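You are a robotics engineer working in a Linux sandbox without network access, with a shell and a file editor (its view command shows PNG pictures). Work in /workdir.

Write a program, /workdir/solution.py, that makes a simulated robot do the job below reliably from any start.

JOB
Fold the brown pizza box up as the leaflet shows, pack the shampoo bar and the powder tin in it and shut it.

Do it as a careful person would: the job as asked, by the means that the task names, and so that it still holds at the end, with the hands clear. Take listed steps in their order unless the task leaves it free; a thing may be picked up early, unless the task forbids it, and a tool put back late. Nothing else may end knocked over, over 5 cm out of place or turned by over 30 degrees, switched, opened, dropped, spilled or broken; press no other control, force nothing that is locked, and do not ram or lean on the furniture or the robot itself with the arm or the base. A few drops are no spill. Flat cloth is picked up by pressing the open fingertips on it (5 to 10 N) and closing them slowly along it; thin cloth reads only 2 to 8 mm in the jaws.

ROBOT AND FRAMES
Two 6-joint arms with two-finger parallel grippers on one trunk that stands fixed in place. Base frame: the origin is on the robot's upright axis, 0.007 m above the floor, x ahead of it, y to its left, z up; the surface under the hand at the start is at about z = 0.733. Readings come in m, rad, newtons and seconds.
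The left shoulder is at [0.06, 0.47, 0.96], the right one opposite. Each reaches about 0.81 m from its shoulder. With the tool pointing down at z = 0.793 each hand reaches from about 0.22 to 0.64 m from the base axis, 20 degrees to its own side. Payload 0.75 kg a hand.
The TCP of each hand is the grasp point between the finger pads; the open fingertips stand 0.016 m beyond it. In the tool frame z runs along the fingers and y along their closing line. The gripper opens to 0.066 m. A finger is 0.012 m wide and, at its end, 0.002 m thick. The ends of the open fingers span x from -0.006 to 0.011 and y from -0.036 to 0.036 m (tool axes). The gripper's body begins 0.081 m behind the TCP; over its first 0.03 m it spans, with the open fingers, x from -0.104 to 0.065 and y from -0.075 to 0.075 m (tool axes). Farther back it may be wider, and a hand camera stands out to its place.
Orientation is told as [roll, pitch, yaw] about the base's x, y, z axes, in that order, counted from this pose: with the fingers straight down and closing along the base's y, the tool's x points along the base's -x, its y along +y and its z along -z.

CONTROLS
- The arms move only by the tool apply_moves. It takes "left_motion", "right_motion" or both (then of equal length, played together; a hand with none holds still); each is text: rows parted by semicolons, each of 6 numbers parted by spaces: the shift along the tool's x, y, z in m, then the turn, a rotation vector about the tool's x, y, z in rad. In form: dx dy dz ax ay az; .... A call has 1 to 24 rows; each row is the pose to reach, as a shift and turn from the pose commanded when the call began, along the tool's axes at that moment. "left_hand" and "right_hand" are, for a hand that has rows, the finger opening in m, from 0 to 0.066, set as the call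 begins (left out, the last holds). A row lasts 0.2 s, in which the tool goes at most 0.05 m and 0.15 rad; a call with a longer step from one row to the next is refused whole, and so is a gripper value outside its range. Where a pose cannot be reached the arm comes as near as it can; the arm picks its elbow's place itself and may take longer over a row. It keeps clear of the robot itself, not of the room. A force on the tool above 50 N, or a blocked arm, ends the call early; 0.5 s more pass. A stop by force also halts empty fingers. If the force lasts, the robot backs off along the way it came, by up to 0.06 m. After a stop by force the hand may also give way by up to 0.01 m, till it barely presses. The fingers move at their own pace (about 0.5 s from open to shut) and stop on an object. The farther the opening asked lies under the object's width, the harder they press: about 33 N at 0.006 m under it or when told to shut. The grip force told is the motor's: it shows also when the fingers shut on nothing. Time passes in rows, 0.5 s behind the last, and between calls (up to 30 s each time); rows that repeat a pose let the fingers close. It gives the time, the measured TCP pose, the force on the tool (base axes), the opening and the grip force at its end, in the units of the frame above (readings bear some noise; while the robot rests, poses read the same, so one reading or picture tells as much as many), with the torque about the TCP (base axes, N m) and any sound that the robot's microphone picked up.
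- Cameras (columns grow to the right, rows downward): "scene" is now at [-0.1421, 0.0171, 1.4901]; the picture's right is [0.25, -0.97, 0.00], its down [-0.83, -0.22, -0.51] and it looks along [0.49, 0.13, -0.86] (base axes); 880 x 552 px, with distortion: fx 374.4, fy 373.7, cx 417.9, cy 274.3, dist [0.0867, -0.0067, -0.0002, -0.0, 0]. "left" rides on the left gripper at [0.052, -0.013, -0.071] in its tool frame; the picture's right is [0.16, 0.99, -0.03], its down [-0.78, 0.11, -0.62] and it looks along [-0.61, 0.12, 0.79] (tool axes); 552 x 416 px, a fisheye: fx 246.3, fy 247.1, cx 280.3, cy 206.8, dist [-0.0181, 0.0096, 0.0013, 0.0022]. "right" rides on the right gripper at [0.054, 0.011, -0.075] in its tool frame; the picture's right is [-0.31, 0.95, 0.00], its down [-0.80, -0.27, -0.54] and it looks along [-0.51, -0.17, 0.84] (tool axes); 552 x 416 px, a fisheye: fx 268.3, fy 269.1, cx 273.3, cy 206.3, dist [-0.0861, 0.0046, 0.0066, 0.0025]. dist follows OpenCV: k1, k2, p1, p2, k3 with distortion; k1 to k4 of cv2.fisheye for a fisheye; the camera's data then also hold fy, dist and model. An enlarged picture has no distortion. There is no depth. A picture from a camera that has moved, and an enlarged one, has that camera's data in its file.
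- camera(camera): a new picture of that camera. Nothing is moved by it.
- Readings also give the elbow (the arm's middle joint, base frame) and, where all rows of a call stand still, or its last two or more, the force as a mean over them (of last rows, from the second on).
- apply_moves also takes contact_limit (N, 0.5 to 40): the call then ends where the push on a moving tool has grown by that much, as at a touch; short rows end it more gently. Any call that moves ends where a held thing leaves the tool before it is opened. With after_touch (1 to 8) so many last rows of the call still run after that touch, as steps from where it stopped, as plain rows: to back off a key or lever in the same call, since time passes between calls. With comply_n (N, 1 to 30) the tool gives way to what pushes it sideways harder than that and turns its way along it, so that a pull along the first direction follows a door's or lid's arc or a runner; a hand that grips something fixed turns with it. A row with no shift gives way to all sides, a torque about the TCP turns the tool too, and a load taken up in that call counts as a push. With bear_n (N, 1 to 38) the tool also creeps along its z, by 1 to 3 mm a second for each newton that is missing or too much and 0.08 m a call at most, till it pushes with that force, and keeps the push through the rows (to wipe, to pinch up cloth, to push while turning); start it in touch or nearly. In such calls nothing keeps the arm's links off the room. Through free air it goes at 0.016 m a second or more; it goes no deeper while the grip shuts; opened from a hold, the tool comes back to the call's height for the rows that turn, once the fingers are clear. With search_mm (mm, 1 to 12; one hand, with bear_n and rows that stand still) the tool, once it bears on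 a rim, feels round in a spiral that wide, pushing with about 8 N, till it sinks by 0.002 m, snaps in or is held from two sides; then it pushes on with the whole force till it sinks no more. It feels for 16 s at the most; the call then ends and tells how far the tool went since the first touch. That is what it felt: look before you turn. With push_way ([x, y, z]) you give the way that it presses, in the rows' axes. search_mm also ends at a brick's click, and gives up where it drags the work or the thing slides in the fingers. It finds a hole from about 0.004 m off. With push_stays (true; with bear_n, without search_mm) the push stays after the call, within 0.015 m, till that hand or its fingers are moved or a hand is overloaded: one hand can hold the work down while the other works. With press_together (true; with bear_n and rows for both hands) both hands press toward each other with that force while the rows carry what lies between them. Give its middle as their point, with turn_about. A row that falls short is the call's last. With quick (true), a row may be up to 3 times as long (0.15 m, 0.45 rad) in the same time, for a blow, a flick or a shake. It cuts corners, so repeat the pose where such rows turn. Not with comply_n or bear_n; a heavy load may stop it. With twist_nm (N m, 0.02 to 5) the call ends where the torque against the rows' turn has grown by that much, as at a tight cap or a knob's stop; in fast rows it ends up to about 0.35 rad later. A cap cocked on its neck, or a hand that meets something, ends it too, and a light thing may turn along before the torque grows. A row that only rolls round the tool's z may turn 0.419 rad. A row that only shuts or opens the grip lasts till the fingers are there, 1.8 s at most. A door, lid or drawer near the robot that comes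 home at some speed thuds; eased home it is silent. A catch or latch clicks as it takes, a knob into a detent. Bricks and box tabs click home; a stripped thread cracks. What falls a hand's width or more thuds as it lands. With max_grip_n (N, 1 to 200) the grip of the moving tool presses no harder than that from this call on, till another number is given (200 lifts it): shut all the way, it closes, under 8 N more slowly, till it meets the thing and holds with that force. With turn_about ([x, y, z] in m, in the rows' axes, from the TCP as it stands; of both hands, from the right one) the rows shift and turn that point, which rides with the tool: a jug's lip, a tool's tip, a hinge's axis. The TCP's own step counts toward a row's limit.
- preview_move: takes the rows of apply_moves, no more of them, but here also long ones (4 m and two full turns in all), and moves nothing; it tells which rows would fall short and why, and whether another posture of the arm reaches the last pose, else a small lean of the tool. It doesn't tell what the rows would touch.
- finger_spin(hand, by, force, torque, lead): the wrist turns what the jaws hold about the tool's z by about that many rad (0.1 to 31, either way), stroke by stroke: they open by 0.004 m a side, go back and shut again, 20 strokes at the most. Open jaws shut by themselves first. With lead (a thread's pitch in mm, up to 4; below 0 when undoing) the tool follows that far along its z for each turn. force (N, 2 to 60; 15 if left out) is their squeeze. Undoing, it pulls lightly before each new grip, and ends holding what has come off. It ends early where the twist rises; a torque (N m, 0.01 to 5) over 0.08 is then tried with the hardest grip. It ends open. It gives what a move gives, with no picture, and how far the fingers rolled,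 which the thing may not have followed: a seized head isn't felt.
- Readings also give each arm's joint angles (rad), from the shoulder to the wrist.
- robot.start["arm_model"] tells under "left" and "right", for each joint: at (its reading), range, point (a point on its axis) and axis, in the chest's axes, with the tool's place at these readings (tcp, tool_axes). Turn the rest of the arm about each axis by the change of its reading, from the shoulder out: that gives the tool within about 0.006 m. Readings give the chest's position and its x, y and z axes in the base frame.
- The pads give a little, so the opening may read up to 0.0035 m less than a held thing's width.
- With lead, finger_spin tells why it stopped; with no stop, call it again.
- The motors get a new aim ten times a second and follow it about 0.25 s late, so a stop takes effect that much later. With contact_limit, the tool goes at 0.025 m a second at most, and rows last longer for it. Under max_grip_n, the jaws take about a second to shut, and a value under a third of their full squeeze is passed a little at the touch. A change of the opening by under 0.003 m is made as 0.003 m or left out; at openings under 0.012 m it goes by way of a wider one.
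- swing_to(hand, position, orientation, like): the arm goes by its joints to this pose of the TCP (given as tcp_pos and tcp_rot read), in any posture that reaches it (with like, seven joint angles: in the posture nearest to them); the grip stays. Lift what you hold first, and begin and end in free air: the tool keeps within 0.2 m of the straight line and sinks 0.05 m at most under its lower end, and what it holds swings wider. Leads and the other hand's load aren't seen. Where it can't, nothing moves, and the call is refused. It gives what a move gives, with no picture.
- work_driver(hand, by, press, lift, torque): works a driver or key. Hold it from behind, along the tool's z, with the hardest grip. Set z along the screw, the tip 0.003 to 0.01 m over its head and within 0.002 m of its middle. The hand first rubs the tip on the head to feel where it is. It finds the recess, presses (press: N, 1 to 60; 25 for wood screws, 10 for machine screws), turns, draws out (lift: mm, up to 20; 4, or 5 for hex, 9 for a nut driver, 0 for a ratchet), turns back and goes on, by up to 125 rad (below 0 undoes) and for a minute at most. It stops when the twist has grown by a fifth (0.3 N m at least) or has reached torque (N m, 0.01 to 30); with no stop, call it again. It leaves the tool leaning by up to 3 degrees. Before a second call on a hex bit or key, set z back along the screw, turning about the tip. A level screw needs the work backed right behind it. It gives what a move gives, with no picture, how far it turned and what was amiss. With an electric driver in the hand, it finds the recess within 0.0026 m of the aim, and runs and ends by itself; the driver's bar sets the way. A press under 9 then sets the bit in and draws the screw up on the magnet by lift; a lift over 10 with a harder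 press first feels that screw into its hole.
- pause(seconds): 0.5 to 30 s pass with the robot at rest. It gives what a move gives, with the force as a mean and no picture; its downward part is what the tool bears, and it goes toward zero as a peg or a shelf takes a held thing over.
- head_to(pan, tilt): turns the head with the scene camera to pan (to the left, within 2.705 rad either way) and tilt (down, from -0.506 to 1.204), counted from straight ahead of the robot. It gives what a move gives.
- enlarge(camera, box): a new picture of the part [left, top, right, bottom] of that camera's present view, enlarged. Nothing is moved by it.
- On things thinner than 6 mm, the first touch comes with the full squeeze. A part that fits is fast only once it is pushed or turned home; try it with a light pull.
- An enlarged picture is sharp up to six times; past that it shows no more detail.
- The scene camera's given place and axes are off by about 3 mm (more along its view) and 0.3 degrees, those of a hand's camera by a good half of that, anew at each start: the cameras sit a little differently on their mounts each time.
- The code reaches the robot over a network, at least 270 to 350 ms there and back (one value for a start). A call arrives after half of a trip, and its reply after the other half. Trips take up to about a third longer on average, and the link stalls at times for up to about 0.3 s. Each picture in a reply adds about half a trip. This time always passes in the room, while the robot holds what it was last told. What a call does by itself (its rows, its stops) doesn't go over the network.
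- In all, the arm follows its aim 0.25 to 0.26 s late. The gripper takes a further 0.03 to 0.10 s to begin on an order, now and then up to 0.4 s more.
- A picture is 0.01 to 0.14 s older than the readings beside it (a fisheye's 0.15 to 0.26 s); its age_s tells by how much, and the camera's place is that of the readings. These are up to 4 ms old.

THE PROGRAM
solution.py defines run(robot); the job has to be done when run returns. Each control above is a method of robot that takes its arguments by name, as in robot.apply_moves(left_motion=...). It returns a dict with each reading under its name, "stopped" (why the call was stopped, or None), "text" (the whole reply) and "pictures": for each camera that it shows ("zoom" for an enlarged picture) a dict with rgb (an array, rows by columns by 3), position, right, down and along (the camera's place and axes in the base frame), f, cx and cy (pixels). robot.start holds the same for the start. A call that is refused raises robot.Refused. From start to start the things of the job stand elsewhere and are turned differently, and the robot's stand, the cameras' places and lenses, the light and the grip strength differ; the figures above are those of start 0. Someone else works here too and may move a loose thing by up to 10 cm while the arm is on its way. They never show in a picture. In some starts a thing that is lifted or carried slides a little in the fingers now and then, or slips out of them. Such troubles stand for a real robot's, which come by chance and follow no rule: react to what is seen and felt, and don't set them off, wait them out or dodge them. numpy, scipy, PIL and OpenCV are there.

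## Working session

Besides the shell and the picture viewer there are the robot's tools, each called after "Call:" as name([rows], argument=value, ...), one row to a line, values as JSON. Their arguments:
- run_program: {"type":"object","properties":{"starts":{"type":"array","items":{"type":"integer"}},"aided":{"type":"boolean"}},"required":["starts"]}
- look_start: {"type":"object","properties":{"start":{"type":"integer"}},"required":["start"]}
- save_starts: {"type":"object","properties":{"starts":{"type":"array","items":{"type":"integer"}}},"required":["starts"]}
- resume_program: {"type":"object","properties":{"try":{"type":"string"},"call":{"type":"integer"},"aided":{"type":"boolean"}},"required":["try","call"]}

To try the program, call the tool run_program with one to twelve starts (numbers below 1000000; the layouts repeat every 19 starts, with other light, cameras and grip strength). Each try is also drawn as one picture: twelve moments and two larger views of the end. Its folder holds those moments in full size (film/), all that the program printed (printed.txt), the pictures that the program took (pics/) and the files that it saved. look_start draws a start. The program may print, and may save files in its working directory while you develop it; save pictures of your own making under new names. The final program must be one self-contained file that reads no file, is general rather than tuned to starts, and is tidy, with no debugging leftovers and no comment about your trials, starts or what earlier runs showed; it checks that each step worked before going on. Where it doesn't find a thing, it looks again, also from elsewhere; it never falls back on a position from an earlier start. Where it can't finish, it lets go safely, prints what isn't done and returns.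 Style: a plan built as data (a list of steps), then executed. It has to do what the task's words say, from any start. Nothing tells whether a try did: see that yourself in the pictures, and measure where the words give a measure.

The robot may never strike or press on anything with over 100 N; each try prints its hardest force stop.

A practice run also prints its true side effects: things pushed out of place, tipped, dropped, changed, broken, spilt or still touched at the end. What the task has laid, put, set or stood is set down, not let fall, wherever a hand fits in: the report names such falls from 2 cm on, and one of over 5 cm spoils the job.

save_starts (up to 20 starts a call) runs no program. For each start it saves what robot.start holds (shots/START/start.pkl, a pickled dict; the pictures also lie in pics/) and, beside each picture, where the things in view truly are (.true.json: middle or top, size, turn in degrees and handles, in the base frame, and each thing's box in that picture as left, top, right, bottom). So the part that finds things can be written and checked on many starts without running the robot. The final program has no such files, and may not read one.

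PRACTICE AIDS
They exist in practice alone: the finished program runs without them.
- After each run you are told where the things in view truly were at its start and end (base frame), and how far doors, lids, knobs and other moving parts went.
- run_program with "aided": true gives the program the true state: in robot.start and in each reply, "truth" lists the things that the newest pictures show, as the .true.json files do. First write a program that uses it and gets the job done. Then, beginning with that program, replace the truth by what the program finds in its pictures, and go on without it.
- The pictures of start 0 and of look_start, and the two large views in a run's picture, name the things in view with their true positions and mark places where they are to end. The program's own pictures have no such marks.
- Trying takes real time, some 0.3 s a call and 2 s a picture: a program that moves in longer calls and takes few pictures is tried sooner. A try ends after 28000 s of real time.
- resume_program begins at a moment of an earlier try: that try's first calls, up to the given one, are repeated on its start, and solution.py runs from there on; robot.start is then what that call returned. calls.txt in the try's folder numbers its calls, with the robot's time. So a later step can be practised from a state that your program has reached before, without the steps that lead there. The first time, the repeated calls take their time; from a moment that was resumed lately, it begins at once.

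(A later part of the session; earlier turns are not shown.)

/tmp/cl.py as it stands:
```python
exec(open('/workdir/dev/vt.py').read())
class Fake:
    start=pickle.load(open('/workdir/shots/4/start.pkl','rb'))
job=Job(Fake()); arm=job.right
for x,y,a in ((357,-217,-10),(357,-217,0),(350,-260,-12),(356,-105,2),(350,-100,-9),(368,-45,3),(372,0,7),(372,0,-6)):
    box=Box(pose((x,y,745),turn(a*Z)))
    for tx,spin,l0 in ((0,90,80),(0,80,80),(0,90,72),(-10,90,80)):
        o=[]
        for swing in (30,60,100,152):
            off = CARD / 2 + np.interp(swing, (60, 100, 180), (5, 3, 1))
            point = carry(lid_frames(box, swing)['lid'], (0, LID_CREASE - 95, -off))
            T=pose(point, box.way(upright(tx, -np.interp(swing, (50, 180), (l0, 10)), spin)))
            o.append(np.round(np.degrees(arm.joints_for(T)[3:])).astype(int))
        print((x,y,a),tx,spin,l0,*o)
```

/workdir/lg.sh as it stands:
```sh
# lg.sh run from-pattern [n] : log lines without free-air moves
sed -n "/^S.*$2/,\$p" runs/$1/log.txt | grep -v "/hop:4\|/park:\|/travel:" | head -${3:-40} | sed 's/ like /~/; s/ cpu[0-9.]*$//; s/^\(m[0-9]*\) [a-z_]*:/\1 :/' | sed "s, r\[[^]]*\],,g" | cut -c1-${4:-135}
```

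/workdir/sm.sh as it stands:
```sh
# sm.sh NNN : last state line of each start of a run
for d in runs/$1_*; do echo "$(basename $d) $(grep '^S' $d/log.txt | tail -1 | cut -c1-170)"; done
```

```bash
cd /workdir && sed -n 325,358p src/60_fold.py && cat src/20_robot.py
```

```text
    arm.hop(grasp(start, 64), job.level(64), 44)
    job.look()
    top = job.overbend(panel, 155)
    arm.move(grasp(start, 64), grasp(start), stride=15)
    arm.grip_card(squeeze=12, rows=6)
    arm.move(*map(grasp, np.linspace(start, top, 24)), swivel=7.5)
    arm.move(*map(grasp, np.linspace(top, 92, 11)), swivel=7.5)
    arm.move(grip=30, rows=3)
    arm.move(grasp(100, 64))
    job.expect({panel: 85})


# ------------------------------------------------------------------------ front and back walls

TABS = 2
CLEAR_OF_FRONT = (-22, -90)


def on_inner_wall(wall, roll, reach):
    """A point on the outside of the inner wall, near its near end and `reach` from its crease."""
    frame = Box(np.eye(4)).folded({'front wall': wall, 'roll': roll}).frames()['inner wall']
    return carry(frame, (-50, ROLL_CREASE + reach, -CARD / 2))


def raise_front(job):
    """The right hand tips the blank by its near side; the left gets under the front wall.

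    As the wall comes up, the box is slid toward the left hand into the room that this frees.
    """
    left, right, opening = job.left, job.right, 34
    goal = stand_place(job, ROLLING_STAND)
    axes = left.roomiest([leaning(azimuth, 42, 90) for azimuth in (90, 82, 75, 100, 110)],
                         np.linspace(carry(job.box.place, (-50, 180, 10)),
                                     carry(goal, (-50, 50, 80)), 8))
# --------------------------------------------------------------------------------------- robot

SHOULDERS = {'left': np.array([60, 470, 960.]), 'right': np.array([60, -470, 960.])}
UPPER_ARM, FOREARM, ELBOW_SKEW = 305.85, 300.0, 0.196
TCP_TO_TIP = pose((3, 0, 16))
WRIST_TO_TIP = np.array([3, 0, 215.7])
JOINT_LOW = np.array([-3.05, -1.81, 0.035, -3.05, -1.83, -3.05])
JOINT_HIGH = np.array([3.05, 1.22, 3.1, 3.05, 2.19, 3.05])
JOINT_LAG = np.array([5.4, 12.5, 6.5, 2, 1.3, 6]) / 1000
JOINT_SAG = np.array([0, 9, -4, 0, 6, 0]) / 1000
JOINT_STIFFNESS = np.array([43, 265, 227, 78, 37, 10.4]) * 1000
WIDE_OPEN, FULL_SQUEEZE = 66, 200
ROWS_PER_CALL, ROW_STRIDE, ROW_SWIVEL = 24, 46, 8.2
HAND_BODY = (((-36, -78, -128), (30, 78, -97)), ((35, -26, -104), (63, 26, -76)),
             ((-107, -22, -166), (-43, 22, -121)), ((-36, -40, -216), (30, 40, -128)))
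FINGER_LEVELS = (0, 5, 10, 16, 22, 29, 36, 44, 53, 97)
NO_PUSH = np.zeros(3)

Stroke = namedtuple('Stroke', 'arm path push', defaults=[None])


def hand_blocks(opening):
    """Low and high corners of blocks that fill a hand's shape, in the fingertips' axes."""
    blocks = list(HAND_BODY)
    for start, end in zip(FINGER_LEVELS, FINGER_LEVELS[1:]):
        half, thick = (np.interp(end, (0, 53, 97), sizes) for sizes in ((5.5, 24, 28), (3, 24, 27)))
        for inner in (opening / 2, -opening / 2 - thick):
            blocks.append(((-half, inner, -end), (half, inner + thick, -start)))
    return np.array(blocks, float).swapaxes(0, 1)


class Arm:
    """One arm. Its poses are those of the point between the fingertips."""

    def __init__(self, link, name):
        self.link, self.name = link, name
        self.sense = 1 if name == 'right' else -1
        self.shoulder = SHOULDERS[name]
        self.rest = pose((300, -500 * self.sense, 1020), upright(0, 0, 0))
        self.offsets, self.mount, self.drop = np.zeros(6), np.eye(4), 0
        self.lead, self.push = np.zeros(6), NO_PUSH
        self.command = self.aim = self.first_reading = self.reading
        self.wanted = self.joints_for(self.aim)

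    def told(self, key):
        return np.array(self.link.reply[f'{self.name}_{key}'], float)

    @property
    def reading(self):
        axes = Rotation.from_euler('xyz', self.told('tcp_rot')).as_matrix() @ upright(0, 0, 0)
        return pose(self.told('tcp_pos') * 1000, axes) @ TCP_TO_TIP

    @property
    def tip(self):
        """Where the fingertips truly are."""
        return shifted(self.pose_at(self.joints_for(self.reading) + self.offsets), -self.drop * Z)

    @property
    def miss(self):
        return self.tip[:3, 3] - self.aim[:3, 3]

    @property
    def opening(self):
        return float(self.told('gripper_width')) * 1000

    @property
    def parked(self):
        return np.allclose(self.aim, self.rest)

    def chain(self, joints):
        """Each joint's axis and a point on it, and the pose of the fingertips."""
        angles = np.degrees(joints + (0, ELBOW_SKEW, -ELBOW_SKEW, 0, 0, 0))
        ways = (self.sense * Z, Y, Y, self.sense * Z, Y, self.sense * Z)
        axes, point, lines = np.eye(3), self.shoulder, []
        for angle, way, length in zip(angles, ways, (0, UPPER_ARM, FOREARM, 0, 0, 0)):
            lines.append((axes @ way, point))
            axes = axes @ turn(angle * way)
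            point = point + length * axes[:, 2]
        return np.array(lines), pose(point + axes @ WRIST_TO_TIP, axes)

    def pose_at(self, joints):
        return self.chain(joints)[1]

    def screens(self):
        """Poses and corners of blocks that cover the hand and the arm's two links."""
        lines = self.chain(self.joints_for(self.tip))[0]
        links = [(pose(start, pointing(end - start, lines[1, 0])),
                  np.array([[(-half, -half, -half)], [(half, half, FOREARM + half)]]))
                 for start, end, half in zip(lines[1:3, 1], lines[2:4, 1], (62, 40))]
        return [(self.tip, hand_blocks(self.opening) + [[[-3]], [[3]]]), *links]

    def stretch(self, place):
        """How far a pose takes the wrist from the shoulder."""
        return np.linalg.norm(carry(place, -WRIST_TO_TIP) - self.shoulder)

    def drawn_in(self, place):
        """A pose, brought toward the shoulder on its own level if it lies beyond reach."""
        wrist = carry(place, -WRIST_TO_TIP) - self.shoulder
        excess = np.hypot(*wrist[:2]) - np.sqrt((UPPER_ARM + FOREARM - 4) ** 2 - wrist[2] ** 2)
        return shifted(place, -max(excess, 0) * unit(wrist * (1, 1, 0)))

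    def eased(self, place):
        """A pose, leant a little toward the shoulder if that is needed to reach it."""
        axis = unit(np.cross(self.shoulder - place[:3, 3], place[:3, 2]))
        for lean in np.arange(0, 9, 0.5):
            leant = swung(place[:3, 3], lean * axis) @ place
            if self.stretch(leant) < UPPER_ARM + FOREARM - 3:
                return leant
        raise Trouble(f'the work is out of reach of the {self.name} hand')

    def joints_for(self, place):
        wrist = carry(place, -WRIST_TO_TIP) - self.shoulder
        straightness = (wrist @ wrist - UPPER_ARM ** 2 - FOREARM ** 2) / (2 * UPPER_ARM * FOREARM)
        bend = np.arccos(np.clip(straightness, -1, 1))
        waist = np.arctan2(wrist[1], wrist[0])
        upper = (np.arctan2(np.hypot(*wrist[:2]), wrist[2])
                 - np.arctan2(FOREARM * np.sin(bend), UPPER_ARM + FOREARM * np.cos(bend)))
        hand = (turn(np.degrees(waist) * Z) @ turn(np.degrees(upper + bend) * Y)).T @ place[:3, :3]
        return np.array([self.sense * waist, upper - ELBOW_SKEW, bend + ELBOW_SKEW,
                         self.sense * np.arctan2(hand[1, 2], hand[0, 2]),
                         np.arccos(np.clip(hand[2, 2], -1, 1)),
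                         self.sense * np.arctan2(hand[2, 1], -hand[2, 0])])

    def leeway(self, place):
        """Least angle (rad) by which a pose stays off the joints' ends and a straight arm."""
        joints = self.joints_for(place)
        return min(*(joints - JOINT_LOW), *(JOINT_HIGH - joints),
                   joints[2] - ELBOW_SKEW - 0.1, joints[4] - 0.05)

    def roomiest(self, choices, points):
        """Of some axes, the first that leave the joints room at all the points, else the best."""
        return max(choices, key=lambda axes: min(0.25, *(self.leeway(pose(point, axes))
                                                         for point in points)))

    def orders_for(self, path, push):
        """What to command so that the soft joints follow a path and end pushing as asked."""
        push = self.push if push is None else np.asarray(push, float)
        orders = []
        for place, force in zip(path, np.linspace(self.push, push, len(path) + 1)[1:]):
            joints = self.joints_for(shifted(place, self.drop * Z))
            lines = self.chain(joints)[0]
            joints += np.cross(lines[:, 0], place[:3, 3] - lines[:, 1]) @ force / JOINT_STIFFNESS
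            self.lead = np.clip(self.lead + 4 * (joints - self.wanted), -JOINT_LAG, JOINT_LAG)
            self.wanted = joints
            orders.append(self.pose_at(joints - self.offsets - JOINT_SAG + self.lead))
        self.aim, self.push = path[-1], push
        return orders

    def motion_for(self, orders):
        """The argument of apply_moves that takes this arm through some commanded poses."""
        start, *ends = (place @ inverse(TCP_TO_TIP) for place in (self.command, *orders))
        rows = [difference(start, end) * np.repeat([0.001, np.radians(1)], 3) for end in ends]
        return {f'{self.name}_motion': '; '.join(' '.join(map('{:.6f}'.format, row)) for row in rows)}

    def renew_push(self):
        """Gives its last command again: a stop of either arm takes the push from both."""
        order, self.command = self.command, self.reading
        orders, = subdivided([[self.command, order]], ROW_STRIDE, ROW_SWIVEL, 2)
        self.link.call('apply_moves', **self.motion_for(orders))
        self.command = order

    def move(self, *path, push=None, grip=None, squeeze=FULL_SQUEEZE, **pace):
        """Goes through the poses in straight lines; with none it stays and works the grip."""
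        jaws = None if grip is None else {f'{self.name}_hand': min(grip, WIDE_OPEN) / 1000,
                                          'max_grip_n': squeeze}
        self.link.play(Stroke(self, path or [self.aim], push), jaws=jaws, **pace)

    def grip_card(self, *path, **manner):
        """Shuts the jaws on the faces of a panel."""
        self.move(*path, grip=0, **manner)
        if self.opening >= 16:
            self.move(rows=4)
        if not 0.6 < self.opening < 16:
            raise Trouble('the card is not between the fingers')

    def travel(self, *path, grip=None):
        """Goes through free air, rolling the hand the way round that its wrist allows."""
        route, path = [], list(map(self.drawn_in, path))
        for start, end in zip((self.aim, *path), path):
            rolls = self.joints_for(start)[5], self.joints_for(end)[5]
            tilt = unit(np.cross(start[:3, 2], end[:3, 2])) * np.degrees(
                np.arccos(np.clip(start[:3, 2] @ end[:3, 2], -1, 1)))
            way = end[:3, 3] - start[:3, 3]
            count = 1 + int(max(np.linalg.norm(way) / 35, np.linalg.norm(tilt) / 5,
                                abs(rolls[1] - rolls[0]) / 0.11))
            for share in np.arange(1, count) / count:
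                joints = self.joints_for(pose(start[:3, 3] + share * way,
                                              turn(share * tilt) @ start[:3, :3]))
                joints[5] = np.interp(share, (0, 1), rolls)
                joints[1:3] += np.array([-0.5, 1]) * max(0, 0.35 - joints[2])
                route.append(self.pose_at(joints))
            route.append(end)
        self.move(*route, push=NO_PUSH, grip=grip, stride=42, swivel=7.8)

    def settle(self):
        """Comes at the aim with every joint from a known side, to tell what is truly commanded."""
        aim = self.aim
        aside = self.pose_at(self.joints_for(aim) - 2.5 * JOINT_LAG * (1, 1, -1, 1, 1, 1))
        self.move(aside, aside, aim, aim, aim)
        self.command = self.pose_at(self.joints_for(self.reading) - JOINT_SAG + self.lead)

    def give_way(self, unloaded):
        """Takes up the pose in which a broken-off move has left the arm."""
        self.aim, self.push = self.tip, NO_PUSH
        if unloaded:
            self.command = self.reading

    def gauge(self):
        """Learns its error in height from a touch on something that lies exactly at the aim."""
        self.drop = np.clip(self.drop + self.miss[2], -4, 4)

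    def hop(self, target, level, grip=None):
        """Rises to a height, crosses over and comes down to a pose in free air."""
        above = [shifted(place, (level - place[2, 3]) * Z)
                 for place in (self.aim, target) if place[2, 3] < level - 1]
        self.travel(*above, target, grip=grip)
        self.settle()

    def park(self):
        if not self.parked:
            self.travel(self.rest)

    def unwind(self):
        """Parks the arm, by way of its joints if its wrist has come to bend the other way."""
        joints = np.delete(self.told('joint angles'), 2)
        if np.abs(joints - self.joints_for(self.reading)).max() > 1:
            self.link.call('swing_to', hand=self.name, position=(self.rest[:3, 3] / 1000).tolist(),
                           orientation=[0, 0, 0],
                           like=np.insert(self.joints_for(self.rest), 2, 0).tolist())
            self.give_way(unloaded=True)
        self.park()


class Link:
    """The robot's controls: both arms, moved alone or together, and the cameras."""

    def __init__(self, robot):
        self.robot, self.reply = robot, robot.start
        self.left, self.right = Arm(self, 'left'), Arm(self, 'right')
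        self.clicks = 0

    def call(self, control, **arguments):
        try:
            reply = getattr(self.robot, control)(**arguments)
        except self.robot.Refused as refusal:
            raise Trouble(f'{control} was refused: {refusal}') from refusal
        self.reply = {**self.reply, **reply}
        self.clicks += str(reply.get('heard')).count('click')
        return reply

    def play(self, *strokes, jaws=None, stride=30, swivel=5.7, rows=1):
        """Plays the strokes together, with at least so many rows from one pose to the next."""
        arms = [stroke.arm for stroke in strokes]
        paths = subdivided([[stroke.arm.aim, *stroke.path] for stroke in strokes],
                           stride, swivel, rows)
        paths = [list(map(arm.eased, path)) for arm, path in zip(arms, paths)]
        orders = [stroke.arm.orders_for(path, stroke.push) for stroke, path in zip(strokes, paths)]
        while orders[0]:
            orders = subdivided([[arm.command, *rest] for arm, rest in zip(arms, orders)],
                                ROW_STRIDE, ROW_SWIVEL)
            done = self.send(arms, [rest[:ROWS_PER_CALL] for rest in orders], jaws or {})
            orders, jaws = [rest[done:] for rest in orders], None
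        for arm in arms:
            if np.linalg.norm(arm.miss) > 25:
                arm.give_way(unloaded=True)
                raise Trouble(f'the {arm.name} hand did not get where it was sent')

    def send(self, arms, orders, jaws):
        """One call of apply_moves. Returns how many of its rows are done with."""
        motions = ChainMap(*(arm.motion_for(rows) for arm, rows in zip(arms, orders)))
        reply = self.call('apply_moves', **motions, **jaws)
        stop = reply['stopped'] or ''
        ending = stop or ''.join(re.findall(r'\w+ hand out of reach.*', reply['text']))
        row = re.search(r'row (\d+)', ending)
        done = int(row[1]) if row else len(orders[0])
        for arm, rows in zip(arms, orders):
            arm.command = arm.reading if stop or ending and not arm.push.any() else rows[done - 1]
        if 'left the tool' in stop:
            for arm in {self.left, self.right} - set(arms):
                arm.renew_push()
            return max(done - 1, 1)
        if not ending or re.search(r'short by 0\.00\d* m and 0\.0(?:[0-3]\d*)? rad', ending):
            return done
        for arm in (self.left, self.right) if stop else arms:
            arm.give_way(unloaded=bool(stop))
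        raise Trouble(ending)
```

```bash
cd /workdir && sh sm.sh 101; grep -n "^S\|^X\|Trying" runs/101_start115/log.txt | cut -c1-200 | tail -30; cat runs/101_start115/printed.txt | tail -15 | cut -c1-300
```

```text
101_start115 S773 t1475 end | [ 351. -182.  747.] 166.0 top=92 fs=89 ns=89 ffe=90 nfe=90 fbe=80 nbe=80 fw=89 roll=90 bw=2 fwi=90 nwi=54 flap=-4 cpu 80
101_start126 S746 t1484 end | [ 363. -105.  737.] -177.0 top=93 fs=90 ns=90 ffe=90 nfe=90 fbe=89 nbe=89 fw=89 roll=90 bw=88 lid=94 fwi=91 nwi=92 flap=85 cpu 92
101_start127 S738 t1424 end | [358. -41. 735.] -179.0 top=94 fs=90 ns=90 ffe=90 nfe=90 fbe=89 nbe=89 fw=89 roll=90 bw=87 lid=92 fwi=88 nwi=88 flap=88 cpu 86
101_start128 S806 t1645 end | [353.  -5. 749.] -175.0 top=95 fs=90 ns=90 ffe=90 nfe=90 fbe=89 nbe=89 fw=89 roll=90 bw=88 lid=94 fwi=92 nwi=97 flap=85 cpu 128
101_start129 S745 t1553 end | [374. -42. 733.] -177.0 top=95 fs=90 ns=90 ffe=90 nfe=90 fbe=89 nbe=89 fw=89 roll=90 bw=88 lid=94 fwi=93 nwi=94 flap=85 cpu 86
101_start130 S765 t1588 end | [362. -34. 751.] -177.0 top=92 fs=90 ns=90 ffe=90 nfe=90 fbe=89 nbe=89 fw=89 roll=90 bw=88 lid=94 fwi=93 nwi=92 flap=85 cpu 92
101_start132 S838 t1720 end | [356.  -8. 734.] -177.0 top=95 fs=90 ns=90 ffe=90 nfe=90 fbe=89 nbe=89 fw=89 roll=90 bw=88 lid=95 fwi=91 nwi=91 flap=85 cpu 106
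101_start133 S555 t1054 end | [ 363. -186.  735.] 179.0 top=46 fs=74 ns=78 ffe=80 nfe=59 fbe=80 nbe=80 fw=18 roll=34 cpu 69
101_start135 S540 t1052 end | [ 372. -214.  741.] -172.0 top=48 fs=81 ns=77 ffe=81 nfe=86 fbe=80 nbe=80 fw=53 roll=48 cpu 60
101_start136 S763 t1534 end | [ 351. -151.  735.] 180.0 top=94 fs=90 ns=90 ffe=90 nfe=90 fbe=89 nbe=89 fw=89 roll=90 bw=88 lid=95 fwi=93 nwi=93 flap=85 cpu 92
1:S0 t0 find the flat box | [ 339. -315.  747.] 152.0 top=-0 
3:S8 t9 calibrate on it | [ 339. -315.  747.] 152.0 top=-0 
42:S64 t143 raise the far side | [ 339. -315.  747.] 152.0 top=-0 
141:S163 t322 crease the far side | [ 314. -276.  747.] 152.0 top=0 fs=71
176:S198 t375 raise the near side | [ 409. -280.  747.] 160.0 top=0 fs=79 ffe=-6 fbe=-6
236:S257 t483 crease the near side | [ 432. -286.  747.] 158.0 top=-0 fs=78 ns=69 ffe=-6 fbe=-6
259:X chaos
295:S315 t572 fold the far front ear in | [ 431. -287.  747.] 160.0 top=-0 fs=78 ns=77 ffe=-6 fbe=-6
328:S348 t639 fold the far back ear in | [ 354. -287.  747.] 172.0 top=-0 fs=77 ns=77 ffe=80 fbe=-6
343:S362 t668 fold the near front ear in | [ 356. -287.  748.] 173.0 top=0 fs=79 ns=77 ffe=80 fbe=80
365:S383 t710 fold the near back ear in | [ 354. -287.  748.] 172.0 top=0 fs=79 ns=76 ffe=80 nfe=80 fbe=80 fw=-1
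380:S397 t740 raise the front wall | [ 356. -287.  747.] 172.0 top=-0 fs=79 ns=78 ffe=80 nfe=80 fbe=80 nbe=80
396:X chaos
430:S445 t836 roll and lock the front wall | [ 363. -203.  747.] 169.0 top=1 fs=77 ns=78 ffe=80 nfe=80 fbe=80 nbe=80 fw=41 roll=1
448:X chaos
516:S534 t1001 raise the back wall | [ 355. -188.  747.] 158.0 top=84 fs=89 ns=89 ffe=90 nfe=90 fbe=80 nbe=80 fw=89 roll=90
530:S547 t1034 fold the near wing | [ 360. -199.  747.] 169.0 top=84 fs=89 ns=89 ffe=90 nfe=90 fbe=84 nbe=84 fw=89 roll=90 bw=32
559:S576 t1096 fold the far wing | [ 371. -183.  747.] 179.0 top=86 fs=89 ns=89 ffe=90 nfe=91 fbe=84 nbe=84 fw=90 roll=90 bw=32 nwi=54 flap=-6
594:S611 t1173 crease the far wing | [ 353. -187.  747.] 168.0 top=90 fs=89 ns=89 ffe=90 nfe=90 fbe=84 nbe=84 fw=90 roll=90 bw=32 fwi=54 nwi=54 flap=-6
621:S637 t1214 crease the near wing | [ 351. -183.  747.] 166.0 top=92 fs=89 ns=89 ffe=90 nfe=90 fbe=80 nbe=84 fw=90 roll=90 bw=2 fwi=90 nwi=54 flap=-4
758:S773 t1475 end | [ 351. -182.  747.] 166.0 top=92 fs=89 ns=89 ffe=90 nfe=90 fbe=80 nbe=80 fw=89 roll=90 bw=2 fwi=90 nwi=54 flap=-4 cpu 80
Trying to crease the near side: X.
Trying to raise the front wall: X.
Trying to roll and lock the front wall: X.
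Trying to crease the near wing: right hand out of reach, approached as far as the arm can: row 1 (row 1: the arm would meet the robot's body; short by 0.024 m and 0.017 rad).
Trying to crease the near wing: right hand out of reach, approached as far as the arm can: row 3 (row 3: the arm would meet the robot's body; short by 0.015 m and 0.0 rad).
Trying to crease the near wing: right hand out of reach, approached as far as the arm can: row 3 (row 3: the arm would meet the robot's body; short by 0.016 m and 0.0 rad).
Trying to crease the near wing: right hand out of reach, approached as far as the arm can: row 1 (row 1: the arm would meet the robot's body; short by 0.023 m and 0.017 rad).
Trying to crease the near wing: right hand out of reach, approached as far as the arm can: row 3 (row 3: the arm would meet the robot's body; short by 0.017 m and 0.0 rad).
Trying to crease the near wing: right hand out of reach, approached as far as the arm can: row 3 (row 3: the arm would meet the robot's body; short by 0.016 m and 0.0 rad).
Not done: crease the near wing; raise the back wall anew; fold the flap; see that the front wall holds; pack the bar; pack the tin; crease the lid; shut the lid.
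```

```bash
cd /workdir && sh lg.sh 101_start115 "crease the near wing" 30 190; ls runs/101_start115 runs/101_start115/pics | tail -30; cat dev/tail.py; cat dev/vt.py; cat dev/cl.py | head -40
```

```text
S637 t1214 crease the near wing | [ 351. -183.  747.] 166.0 top=92 fs=89 ns=89 ffe=90 nfe=90 fbe=80 nbe=84 fw=90 roll=90 bw=2 fwi=90 nwi=54 flap=-4
L638 pic121 err[ 1.9  3.2 -0.5] ~0.97
m640 :11/hop:5 r [-77.8 -207.8 74.7] e[1.2 -1.3 1.5] w65.6 F[-3 -4 0]
L641 pic122 err[ 2.   3.7 -0.4] ~0.96
m642 :14 r [-78 -205.7 59.8] e[1 0.9 47.8] w65.6 F[1 0 2] SHORT row 2 (row 2: the arm would meet the robot's body; short by 0.004 m and 0.0 rad)
m643 :14 r [-78 -205.7 59.7] e[1 0.9 47.7] w65.6 F[2 1 3] SHORT row 1 (row 1: the arm would meet the robot's body; short by 0.024 m and 0.017 rad)
m644 :22/ease_off:2 r [-77.6 -202.9 63.3] e[0.3 2.8 0.7] w65.6 F[4 2 -3]
m645 :22/release:1 r [-77.6 -202.9 63.3] e[0.3 2.8 0.7] w65.6 F[4 1 -3]
m646 :22/draw_back:1 r [-82.5 -206.7 135.3] e[-4.4 -1 -2.4] w65.6 F[-1 0 -4]
m647 :22/rise:1 r [-82.4 -206.3 196.4] e[-4.3 -0.6 -3.6] w65.6 F[0 0 -4]
m648 :22/unwind:8 r [24.3 -321.3 264 ] e[-4 0.5 -8.5] w65.6 F[-6 1 -3]
m649 :22/settle:4 r [23.5 -320.8 264.2] e[-4.8 0.9 -8.3] w65.6 F[-5 0 -3]
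m650 :22/ease_off:2 l [-0.7 59.3 51.9] e[-1.9 -2.5 -2.1] w65.9 F[-1 2 -3]
m651 :22/release:1 l [-0.8 59.3 52 ] e[-2 -2.5 -2 ] w65.9 F[-2 1 -3]
m652 :22/draw_back:1 l [6.2 101.9 110.5] e[6.2 1.8 -0.6] w65.9 F[7 -9 -3]
m653 :22/rise:1 l [3.9 102.9 197 ] e[3.9 2.8 -3 ] w65.9 F[0 1 -4]
m654 :22/unwind:8 l [-220.4 646.2 270.9] e[-0.4 -0.7 -1.6] w65.9 F[-1 0 -4]
m655 :22/settle:4 l [-220.1 646.7 267.8] e[-0.1 -0.2 -4.7] w65.9 F[-5 0 -2]
L656 pic123 err[ 2.3  3.6 -0.4] nwi 53/54~0.97
L657 pic124 err[ 2.3  3.6 -0.4] ~0.97
m658 :10/brace:3 l [-1 69.3 65.3] e[-1 3.3 -10.7] w65.9 F[-7 9 2]
m659 :10/brace:3 l [0.3 69.1 66.7] e[0.3 3.1 -9.3] w65.9 F[-6 8 2]
L660 pic125 err[ 2.3  3.4 -0.4] ~0.96
m661 :10/brace:3 l [3.5 64.9 56.3] e[3.5 -1.1 5.3] w65.9 F[1 0 2]
m662 :10/brace:3 l [0.1 65.7 52.9] e[0.1 -0.3 1.9] w65.9 F[1 -2 22]
m664 :11/hop:5 r [-75.7 -210 75 ] e[3.3 -3.4 1.6] w65.6 F[-4 -4 0]
L665 pic126 err[ 2.4  3.7 -0.2] ~0.94
m666 :14 r [-77.3 -204.9 53.8] e[1.7 1.7 41.8] w65.6 F[1 1 3] SHORT row 3 (row 3: the arm would meet the robot's body; short by 0.015 m and 0.0 rad)
m667 :22/ease_off:2 r [-75.5 -204.5 59 ] e[1.8 0.4 2.2] w65.6 F[2 2 -3]
m668 :22/release:1 r [-75.5 -204.5 59 ] e[1.8 0.4 2.2] w65.6 F[2 1 -4]
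737_zoom.json
737_zoom.png
740_zoom.json
740_zoom.png
746_zoom.json
746_zoom.png
760_zoom.json
760_zoom.png
761_zoom.json
761_zoom.png
764_zoom.json
764_zoom.png
769_zoom.json
769_zoom.png
785_zoom.json
785_zoom.png
786_zoom.json
786_zoom.png
789_zoom.json
789_zoom.png
794_zoom.json
794_zoom.png
808_zoom.json
808_zoom.png
809_zoom.json
809_zoom.png
812_zoom.json
812_zoom.png
817_zoom.json
817_zoom.png


# ---- development tail
import pickle,time,sys,traceback
np.set_printoptions(precision=1,suppress=True,linewidth=200)
_f=open('log.txt','w')
def log(*a): print(*a,file=_f,flush=True)
TR={}; VIEWS={}; NP=[0]; NC=[0]; STATES={}; JOB=[None]; FRESH=set()
NAMES={'far side':'left side','near side':'right side','far front ear':'left front ear','near front ear':'right front ear','far back ear':'left back ear','near back ear':'right back ear','front wall':'front wall','roll':'inner wall','back wall':'back wall','lid':'lid','far wing':'left lid wing','near wing':'right lid wing','flap':'lid flap'}
SHORT=dict(zip(NAMES,'fs ns ffe nfe fbe nbe fw roll bw lid fwi nwi flap'.split()))
def note(r):
    if r.get('truth'): FRESH.clear()
    for t in r.get('truth') or []:
        n=t['name'].replace('brown pizza ','').replace('box ',''); TR[n]=t; FRESH.add(n)
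def tang(k):
    g=lambda n:TR.get(n,{}).get('now',0) or 0
    return (g('wall top')+g('inner wall'))/2 if k=='roll' else g(NAMES[k])
def tbox():
    if 'box' not in TR: return ''
    return f"{np.array(TR['box']['centre'])*1000} {TR['box'].get('yaw')}"
def angs(): return f"top={TR.get('wall top',{}).get('now',0):.0f} "+' '.join(f"{SHORT[k]}={tang(k):.0f}" for k in NAMES if abs(tang(k))>=1)
LAST={}
_call=Link.call
def call(s,c,**k):
    r=_call(s,c,**k); NP[0]+=len(r.get('pictures') or {}); NC[0]+=1; note(r)
    if c=='apply_moves' and JOB[0] and JOB[0].box is not None:
        job=JOB[0]; f=sys._getframe(1); st=[]
        while f and f.f_code.co_name!='perform':
            if f.f_code.co_name not in('send','play','move'): st.append(f'{f.f_code.co_name}:{f.f_lineno-f.f_code.co_firstlineno}')
            f=f.f_back
        out=f" m{NC[0]} {'/'.join(st[::-1][:2])}"
        for a in job.arms:
            if a.name+'_motion' in k:
                out+=f" {a.name[0]} {carry(inverse(job.box.place),a.tip[:3,3])} e{job.box.place[:3,:3].T@(a.tip[:3,3]-a.aim[:3,3])} r{job.box.place[:3,:3].T@turn_of(a.tip[:3,:3]@a.aim[:3,:3].T)} w{a.opening:.1f} F{np.round(a.told('contact_force')).astype(int)}"
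        ch={n:tang(n) for n in NAMES if abs(tang(n)-LAST.get(n,0))>1.5}; LAST.update(ch)
        out+=' '+' '.join(f'{SHORT[n]}={v:.0f}' for n,v in ch.items())
        if 'roll' in ch or 'lock_front' in out: out+=f" top={TR.get('wall top',{}).get('now',0):.0f}"+''.join('*'+SHORT[n] for n in list(NAMES)[:4]+['front wall','roll'] if NAMES[n] not in FRESH)
        if 'box' in TR:
            c=np.r_[np.array(TR['box']['centre'])*1000,TR['box'].get('yaw') or 0]
            if abs(c-LAST.get('box',0)).max()>1.5: LAST['box']=c; out+=f' box{c}'
        if r.get('heard'): out+=f" HEARD {r['heard']}"
        if r.get('stopped'): out+=' STOP '+r['stopped'][:90]
        for x in re.findall(r'hand out of reach.*?: (.*)',r['text']): out+=' SHORT '+x
        log(' '.join(out.split()).replace('[ ','[').replace('. ',' ').replace('.]',']'))
    return r
Link.call=call
_view=Job.view
def view(s,p,fix):
    v=_view(s,p,fix); VIEWS[NP[0]]=(fix,v.screens,s.box and (s.box.place,s.box.angles)); return v
Job.view=view
_look=Job.look
def look(s,ranges=None,*a,**k):
    t=time.process_time(); b=_look(s,ranges,*a,**k); VIEWS[NP[0]]+=((b.place,b.angles),ranges,{n:tang(n) for n in NAMES},dict(TR.get('box',{})))
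    e=np.r_[carry(b.place,(0,2,0))[:2]-np.array(TR['box']['centre'][:2])*1000,(heading(b.place[:,0])-(TR['box'].get('yaw') or 0))%360-180] if 'box' in TR else b.place[:3,3]
    log(f'L{NC[0]} pic{NP[0]} err{e}',' '.join(f'{SHORT[n]} {b.angles[n]:.0f}/{tang(n):.0f}' for n in ranges or {}),f'like {LIKE[0]:.2f} cpu{time.process_time()-t:.1f}'); return b
Job.look=look
LIKE=[0]; _like=likeness
def likeness(b,v): LIKE[0]=_like(b,v); return LIKE[0]
def freeze(job):
    d={k:v for k,v in job.__dict__.items() if k not in('link','arms','left','right','head_poses','overview','box')}
    d['stand']=d['stand'] and tuple(d['stand'])
    d=pickle.dumps(({k:({n:tuple(g) for n,g in v.items()} if k in('goods','packed') else v) for k,v in d.items()},job.box and (job.box.place,job.box.angles),[{k:v for k,v in a.__dict__.items() if k!='link'} for a in job.arms],
       {k:v for k,v in job.link.reply.items() if k not in('pictures','truth','text')},job.link.clicks,NC[0],TR)); return d
def thaw(robot,blob):
    d,box,arms,reply,clicks,NC[0],tr=pickle.loads(blob); TR.update(tr)
    for k,v in reply.items(): robot.start.setdefault(k,v)
    job=Job(robot); job.__dict__.update({k:({n:Thing(*g) for n,g in v.items()} if k in('goods','packed') else v) for k,v in d.items()}); job.box=Box(*box); job.link.clicks=clicks
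    for a,s in zip(job.arms,arms): a.__dict__.update(s)
    job.survey()
    if job.clutter is None or job.clutter.shape[1]==2: job.clutter=np.empty((0,3)) if job.clutter is None else np.insert(job.clutter,2,job.level(0),axis=1)
    return job
_perform,_run,_Job=perform,run,Job
class Halt(Exception): pass
SKIP=[None]
def perform(job,step,begun):
    if SKIP[0] and step.name!=SKIP[0]: return True
    SKIP[0]=None
    STATES.setdefault(step.name,freeze(job)); pickle.dump(STATES,open('state.pkl','wb'))
    log(f"S{NC[0]} t{job.link.reply['time_s']:.0f} {step.name} | {tbox()} {angs()}")
    if UNTIL and step.name.startswith(UNTIL): raise Halt
    if 'before' in globals(): before(job,step)
    return _perform(job,step,begun)
def run(robot):
    t=robot.start['time_s']; SKIP[0],STATE=SAVED[min(SAVED,key=lambda k:abs(k-t))] if t>1 else (None,None)
    note(robot.start); job=JOB[0]=thaw(robot,STATE) if STATE else _Job(robot)
    globals()['Job']=lambda robot:job
    try:
        with contextlib.suppress(Halt): _run(robot)
        if 'extra' in globals(): extra(job)
    except Exception: print(traceback.format_exc()[-900:])
    log(f"S{NC[0]} t{job.link.reply['time_s']:.0f} end | {tbox()} {angs()} cpu {time.process_time():.0f}")
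    pickle.dump(VIEWS,open('views.pkl','wb'))
import glob,json,pickle,time,sys
exec(''.join(open(f).read() for f in sorted(glob.glob('/workdir/src/*.py'))))
np.set_printoptions(precision=2,suppress=True,linewidth=200)
def mkview(m,corr=np.eye(4),screens=(PLATE,)):
    return View(m['rgb'],corr@pose(np.array(m['position'])*1000,Rotation.from_matrix(np.stack([m['right'],m['down'],m['along']],1)).as_matrix()),m,screens)
def loadpic(f):
    m=json.load(open(f[:-4]+'.json')); m['rgb']=cv2.imread(f)[...,::-1].copy(); return m
def draw(box,view,k=1,text=''):
    im=cv2.resize(np.uint8(np.clip(view.rgb[...,::-1],0,255)),None,fx=k,fy=k); e=visible_edges(box,view); a,_=agreement(box,view)
    for p,g in zip(e.pixels,a): cv2.circle(im,tuple(np.int32(((p+.5)*k-.5)*8)),12,(255,0,0) if g>.5 else (0,0,255),-1,cv2.LINE_AA,3)
    cv2.putText(im,text,(4,18),0,.6,(0,255,0),2); return im
def sheet(ims,cols,w,name='/workdir/v/a.jpg'):
    ims=[cv2.resize(i,(w,int(i.shape[0]*w/i.shape[1])),interpolation=cv2.INTER_AREA) for i in ims]; h=max(i.shape[0] for i in ims)
    W=np.zeros((h*((len(ims)+cols-1)//cols),cols*w,3),np.uint8)
    for k,i in enumerate(ims): W[k//cols*h:k//cols*h+i.shape[0],k%cols*w:k%cols*w+w]=i
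    cv2.imwrite(name,W)
exec(open('/workdir/dev/vt.py').read())
def cloud(place,opening):
    lo,hi=hand_blocks(opening); P=[];I=[]
    for i,(a,b) in enumerate(zip(lo,hi)):
        g=np.stack(np.meshgrid(*[np.linspace(a[k],b[k],max(2,int((b[k]-a[k])/5))) for k in range(3)]),-1).reshape(-1,3); P.append(carry(place,g)); I+=[i]*len(g)
    return np.vstack(P),np.array(I)
def gap(a,oa,b,ob):
    P,I=cloud(a,oa); lo,hi=hand_blocks(ob); L=carry(inverse(b),P)[:,None]
    e=np.maximum(lo-L,L-hi); d=np.where(e.max(2)>0,np.linalg.norm(np.maximum(e,0),axis=2),e.max(2))
    i,j=np.unravel_index(d.argmin(),d.shape); return round(float(d.min()),1),int(I[i]),int(j),P[i].round()
if __name__=='__main__':
  for y in (44,25):
    L=pose((-52,y,45),leaning(130,35))
    for lean in (14,18,22):
      print(y,lean,[gap(L,0,pose((45,yy,z),upright(lean,l,0)),o) for yy,z,l,o in ((71,42,12,54),(66,33,0,33))])
  L=pose((-52,58,43),leaning(138,40))
  print([gap(L,0,pose((45,yy,z),upright(14,l,0)),o) for yy,z,l,o in ((66,33,0,33),(69,20,-6,20),(73,18,2,9))])
```

```bash
cd /workdir && cat src/50_job.py; cat src/30_box.py
```

```text
# ---------------------------------------------------------------------- looking and calibrating

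BENCH = np.array([420, -50, 742.])
HEAD_POSES = ((0, 0.95), (-0.4, 0.85), (0.4, 0.85))
GOOD_LIKENESS, FINE_LIKENESS = 0.6, 0.87
OVER_WALLS = 80
KEPT_BEND = 0.62
ARM_PLAY = np.repeat([0.5, 0.12], 3)

Sighting = namedtuple('Sighting', 'arm joints hand scale')


class Job:
    """The robot and what is known of the work."""

    def __init__(self, robot):
        self.link = Link(robot)
        self.arms = self.left, self.right = self.link.left, self.link.right
        self.head_poses = itertools.cycle(HEAD_POSES)
        self.scene_fix, self.calibrated = np.eye(4), False
        self.box = self.overview = self.stand = self.goal = None
        self.clutter, self.bends, self.goods, self.picks = np.empty((0, 3)), {}, {}, []

    def level(self, height):
        return self.box.place[2, 3] + height

    def lifted(self, place, height=OVER_WALLS):
        return shifted(place, max(0, self.level(height) - place[2, 3]) * Z)

    def expect(self, angles):
        self.box = self.box.folded(angles)

    def overbend(self, crease, usual):
        """How far to bend a crease so that it rests upright, going by how it sprang back before."""
        if crease in self.bends and self.box.angles[crease] > 70:
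            usual = self.bends[crease] + (90 - self.box.angles[crease]) / KEPT_BEND
        self.bends[crease] = min(usual, 174)
        return self.bends[crease]

    def view(self, picture, fix):
        axes = np.stack([picture[key] for key in ('right', 'down', 'along')], axis=1)
        place = pose(np.array(picture['position']) * 1000, Rotation.from_matrix(axes).as_matrix())
        screens = [PLATE, *self.left.screens(), *self.right.screens()]
        return View(picture['rgb'], fix @ place, picture, screens)

    def picture(self, camera):
        return self.link.call('camera', camera=camera)['pictures'][camera]

    def hand_view(self, arm):
        hand = shifted(arm.tip, arm.drop * Z) @ arm.mount
        return self.view(self.picture(arm.name), hand @ inverse(arm.reading))

    def survey(self):
        self.overview = self.view(self.picture('scene'), self.scene_fix)
        return self.overview

    def turn_head(self):
        pan, tilt = next(self.head_poses)
        self.link.call('head_to', pan=pan, tilt=tilt)
        self.survey()

    def close_up(self, points, margin=14):
        """An enlarged picture of the scene that takes in the given points."""
        pixels, size = self.overview.project(points), self.overview.size
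        low, high = pixels.min(axis=0) - margin, pixels.max(axis=0) + margin
        half = np.clip(max((high - low) / size), 1 / 6, 1) * size / 2
        middle = np.clip((low + high) / 2, half, size - half)
        frame = [int(edge) for edge in (*(middle - half), *(middle + half))]
        reply = self.link.call('enlarge', camera='scene', box=frame)
        return self.view(reply['pictures']['zoom'], self.scene_fix)

    def close_up_around(self, middle, reach):
        return self.close_up(middle + np.r_[reach, 0] * [(-1, -1, 0), (-1, 1, 0), (1, 0, 0)], 4)

    def box_view(self):
        return self.close_up(self.box.outline())

    def seek(self, swivel, shift):
        """Finds the box roughly, turned and shifted by up to so much from where it last was."""
        middle, grain = np.r_[BENCH[:2], self.box.place[2, 3]], 4
        box, plan = self.box, self.survey().from_above(middle, (400, 800), grain)
        for turns in (range(-swivel, swivel + 1, 4), (-2, 0, 2)):
            box = searched(box, plan, turns, reach=shift / grain)
        return fitted(box, self.overview, reaches=(5, 3, 2))

    def examine(self, guess, ranges):
        """A guess of the box, fitted to a close view of it, and how well it then suits that."""
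        view, freedoms = self.close_up(guess.outline()), SLIDING if self.calibrated else LEVEL
        box = fitted(guess, view, freedoms)
        for _ in range(2):
            box = measured(box, view, freedoms, ranges)
            if likeness(box, view) > FINE_LIKENESS:
                break
        return box, likeness(box, view)

    def look(self, ranges=None):
        """Measures where the box stands, and the given creases within their ranges of angles.

        The worse it suits the picture, the farther around it is searched for.
        """
        ranges, wall, lid = ranges or {}, self.box.angles['back wall'], self.box.angles['lid']
        if wall > 0:
            ranges = {'back wall': (wall - 20, min(wall + 15, 90)), 'lid': (lid - 4, lid + 4),
                      **ranges}
        box, score = self.examine(self.box, ranges)
        for enough, swivel, shift in ((0.82, 16, 48), (0.72, 60, 160), (GOOD_LIKENESS, 88, 800)):
            if score < enough:
                rival, rival_score = self.examine(self.seek(swivel, shift), ranges)
                if rival_score > score + 0.04:
                    box, score = rival, rival_score
        if score < GOOD_LIKENESS:
            if all(arm.parked for arm in self.arms):
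                self.turn_head()
            raise Trouble('the box is not to be made out')
        self.box = box
        return box


def find_blank(job):
    job.turn_head()
    for arm in job.arms:
        arm.settle()
        arm.park()
    job.box = Box(pose(BENCH))
    job.box = job.seek(180, 800)
    job.look()


def certainty(blank, view, hand):
    """A matrix that scales an error of the hand's pose by how surely its camera would show it."""
    edges = visible_edges(blank, view)
    points = carry(inverse(hand), blank.edge_points(edges.chosen, edges.flat))
    slopes = edges.weights * np.array([
        np.sum((view.project(carry(hand @ nudge(step), points)) - edges.pixels) * edges.normals, 1)
        for step in np.eye(6)])
    doubt = np.linalg.inv(slopes @ slopes.T + 1e-4 * np.eye(6)) + np.diag(ARM_PLAY ** 2)
    return np.linalg.cholesky(np.linalg.inv(doubt)).T


def viewpoints(job, arm, count=8):
    """Poses from which the hand's camera sees the blank well, in very different postures."""
    camera = job.view(job.link.robot.start['pictures'][arm.name], inverse(arm.first_reading))
    choices = []
    for x, y, height, forward, outward, spin in np.random.default_rng(0).uniform(
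            (320, -330, 70, -25, -5, -160), (410, 150, 190, 10, 45, 160), (1000, 6)):
        place = pose((x, y, job.box.place[2, 3] + height),
                     upright(forward, -arm.sense * outward, spin))
        joints = arm.joints_for(place)
        if arm.leeway(place) > 0.25 and joints[4] * np.cos(joints[3]) > 0.3 and len(choices) < 300:
            view = camera.moved(place @ camera.place, [PLATE, (place, hand_blocks(WIDE_OPEN))])
            choices.append((np.linalg.det(certainty(job.box, view, place)), joints))
    if len(choices) < 4 * count:
        raise Trouble(f'the {arm.name} hand has no good view of the blank')
    choices.sort(key=lambda choice: -choice[0])
    postures = np.array([joints for _, joints in choices[:len(choices) // 4]])
    chosen = [postures[0]]
    while len(chosen) < count:
        apart = np.linalg.norm((postures[:, None] - chosen) * (2, 2, 2, 2, 2, 1), axis=2)
        chosen.append(postures[apart.min(axis=1).argmax()])
    return [arm.pose_at(joints) for joints in sorted(chosen, key=lambda joints: joints[5])]


def solve_offsets(job, sightings, blank):
    """Fits the arms' joint offsets, their cameras' mounts and the blank's pose to the sightings.

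    Returns the blank's pose and by how many standard errors each sighting disagrees.
    """
    spread = np.r_[np.tile(np.repeat([0.02, 0.05, 1.5, 0.2], 3), 2), 15, 15, 10, 1]

    def adopt(numbers):
        numbers = numbers * spread
        for arm, own in zip(job.arms, numbers[:24].reshape(2, 12)):
            arm.offsets, arm.mount = own[:6], nudge(own[6:])
        return blank @ pose(numbers[24:27], turn(numbers[27] * Z))

    def misses(numbers):
        place = adopt(numbers)
        return np.concatenate([
            scale @ difference(place @ hand, arm.pose_at(joints + arm.offsets) @ arm.mount)
            for arm, joints, hand, scale in sightings] + [numbers])

    result = least_squares(misses, np.zeros(28), loss='soft_l1', f_scale=2, max_nfev=20)
    return adopt(result.x), np.sqrt(np.mean(result.fun[:-28].reshape(-1, 6) ** 2, axis=1))


def calibrate(job):
    """Uses the flat blank as a target to bring both arms and the scene camera into agreement."""
    before = blank = job.look()
    sightings, misses = [], [np.inf]
    for arm in (job.right, job.left):
        for place in viewpoints(job, arm):
            arm.travel(place, grip=WIDE_OPEN)
            arm.settle()
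            view, hand = job.hand_view(arm), arm.tip @ arm.mount
            guesses = blank, searched(blank, view, (-4, 0, 4), FLOATING)
            seen = max((fitted(guess, view, FLOATING, (), (24, 16, 10, 6, 3, 2))
                        for guess in guesses), key=lambda box: support(box, view))
            if support(seen, view) > 20 and likeness(seen, view) > GOOD_LIKENESS:
                sightings.append(Sighting(arm, arm.joints_for(arm.reading),
                                          inverse(seen.place) @ hand, certainty(seen, view, hand)))
                found, misses = solve_offsets(job, sightings, before.place)
                blank = blank.moved(found)
        arm.park()
    view = job.box_view()
    drift = np.abs(difference(before.place, fitted(before, view).place)).max()
    fewest = min(sum(sighting.arm is arm for sighting in sightings) for arm in job.arms)
    job.calibrated = drift < 1 and fewest >= 5 and np.median(misses) < 3
    if job.calibrated:
        apparent = fitted(before, view, FLOATING, (), (8, 4, 3, 2))
        job.scene_fix = blank.place @ inverse(apparent.place) @ job.scene_fix
        job.box = blank
        job.survey()


# ------------------------------------------------------------------------------------- the box
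# The box's own axes start on the table under the middle of its base: x goes to the far side and
# y to the front wall. Outlines are those of the flat blank and begin with the panel's crease.

Panel = namedtuple('Panel', 'parent crease outline')
CARD = 3.0
HALF_WIDTH, HALF_LENGTH, WALL = 81.5, 76.6, 48.0
EAR_CREASE, ROLL_CREASE, FRONT_EDGE, LID_CREASE, FLAP_CREASE = 73.3, 131.4, 177.5, -124.6, -267.7
SIDES, ENDS = {'far': 1, 'near': -1}, {'front': 1, 'back': -1}


def blank_panels():
    def strip(parent, crease, start, end, half, end_half):
        return Panel(parent, crease,
                     np.array([(-half, start), (half, start), (end_half, end), (-end_half, end)]))

    panels = {
        'base': strip(None, None, -HALF_LENGTH, HALF_LENGTH, HALF_WIDTH, HALF_WIDTH),
        'front wall': strip('base', 'front wall', HALF_LENGTH, HALF_LENGTH + WALL, 82.3, 82.3),
        'wall top': strip('front wall', 'roll', HALF_LENGTH + WALL, ROLL_CREASE, 78.5, 78.5),
        'inner wall': strip('wall top', 'roll', ROLL_CREASE, FRONT_EDGE, 78.5, 76),
        'back wall': strip('base', 'back wall', -HALF_LENGTH, LID_CREASE, HALF_WIDTH, HALF_WIDTH),
        'lid': strip('back wall', 'lid', LID_CREASE, FLAP_CREASE, 77, 77),
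        'flap': strip('lid', 'flap', FLAP_CREASE, -306.8, 72.5, 61)}
    for side, sign in SIDES.items():
        for name, parent, outline in (
                ('side', 'base', [(81.5, -73.3), (81.5, 73.3), (129.6, 73.3), (129.6, -73.3)]),
                ('front ear', f'{side} side',
                 [(84.4, 73.3), (127.7, 73.3), (127.7, 112.5), (117.8, 132.9), (84.4, 132.9)]),
                ('back ear', f'{side} side',
                 [(84.4, -73.3), (127.7, -73.3), (127.7, -108), (118, -128.7), (84.4, -128.7)]),
                ('wing', 'lid', [(77, -260.5), (77, -130.5), (88, -133), (97, -140), (105.5, -151),
                                 (117.3, -174), (117.3, -245)])):
            name = f'{side} {name}'
            panels[name] = Panel(parent, name, np.array(outline) * (sign, 1))
    return panels


def outward_normals(outline):
    normals = unit(np.roll(outline, -1, axis=0) - outline) @ [[0, -1], [1, 0]]
    return normals * np.sign(normals[0] @ (outline[0] - outline.mean(axis=0)))


def half_planes(outline):
    normals = outward_normals(outline)
    return np.resize(np.c_[normals, np.sum(normals * outline, axis=1)], (7, 3)).T


def within_panels(flat):
    """For each panel, which of its row of points (x, y of the flat blank) lie on it."""
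    return (flat @ BOUNDS[:, :2] < BOUNDS[:, 2:]).all(axis=2)


def edge_samples(spacing=7):
    """Points along all outlines: each one's panel, place and outward normal."""
    rows = []
    for index, (_, _, outline) in enumerate(PANELS.values()):
        for start, end, normal in zip(outline, np.roll(outline, -1, 0), outward_normals(outline)):
            count = max(1, int(np.linalg.norm(end - start) / spacing))
            rows += [(index, *(start + (end - start) * (k + 0.5) / count), 0, *normal, 0)
                     for k in range(count)]
    rows = np.array(rows)
    return rows[:, 0].astype(int), rows[:, 1:4], rows[:, 4:]


PANELS = blank_panels()
CREASES = {name: (np.r_[outline[0], 0], np.cross(Z, np.r_[outward_normals(outline)[0], 0]))
           for name, (_, _, outline) in PANELS.items()}
BOUNDS = np.array([half_planes(panel.outline) for panel in PANELS.values()])
EDGE_PANEL, EDGE_POINT, EDGE_NORMAL = edge_samples()
EDGE_IS_CUT = ~within_panels((EDGE_POINT + EDGE_NORMAL)[None, :, :2]).any(axis=0)


class Box:
    """Where the box stands and how far each of its creases is folded."""

    def __init__(self, place, angles=None):
        self.place = place
        self.angles = angles or {panel.crease: 0.0 for panel in PANELS.values()}

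    def at(self, point, axes=np.eye(3)):
        return self.place @ pose(point, axes)

    def way(self, vector):
        return self.place[:3, :3] @ vector

    def folded(self, angles):
        return Box(self.place, {**self.angles, **angles})

    def moved(self, place):
        return Box(place, self.angles)

    def frames(self):
        """For each panel, the pose that takes its flat outline to the middle of its card."""
        frames = {}
        for name, panel in PANELS.items():
            point, axis = CREASES[name]
            parent = frames[panel.parent] if panel.parent else self.at(CARD / 2 * Z)
            frames[name] = parent @ swung(point, axis * self.angles[panel.crease])
        return frames

    def stack(self):
        return np.array(list(self.frames().values()))

    def edge_points(self, chosen, flat):
        frames = self.stack()[EDGE_PANEL[chosen]]
        return np.einsum('nij,...nj->...ni', frames[:, :3, :3], flat) + frames[:, :3, 3]

    def outline(self):
        return self.edge_points(slice(None), EDGE_POINT)

    def first_hit(self, eye, points):
        """What share of the way to each point the line of sight goes before it meets card."""
        frames = self.stack()
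        local = (np.r_[[eye], points] - frames[:, None, :3, 3]) @ frames[:, :3, :3]
        start, way = local[:, :1], local[:, 1:] - local[:, :1]
        share = (np.sign(start[..., 2]) * CARD / 2 - start[..., 2]) / (way[..., 2] + 1e-9)
        met = within_panels((start + share[..., None] * way)[..., :2]) & (share > 0)
        return np.where(met, share, np.inf).min(axis=0)
```

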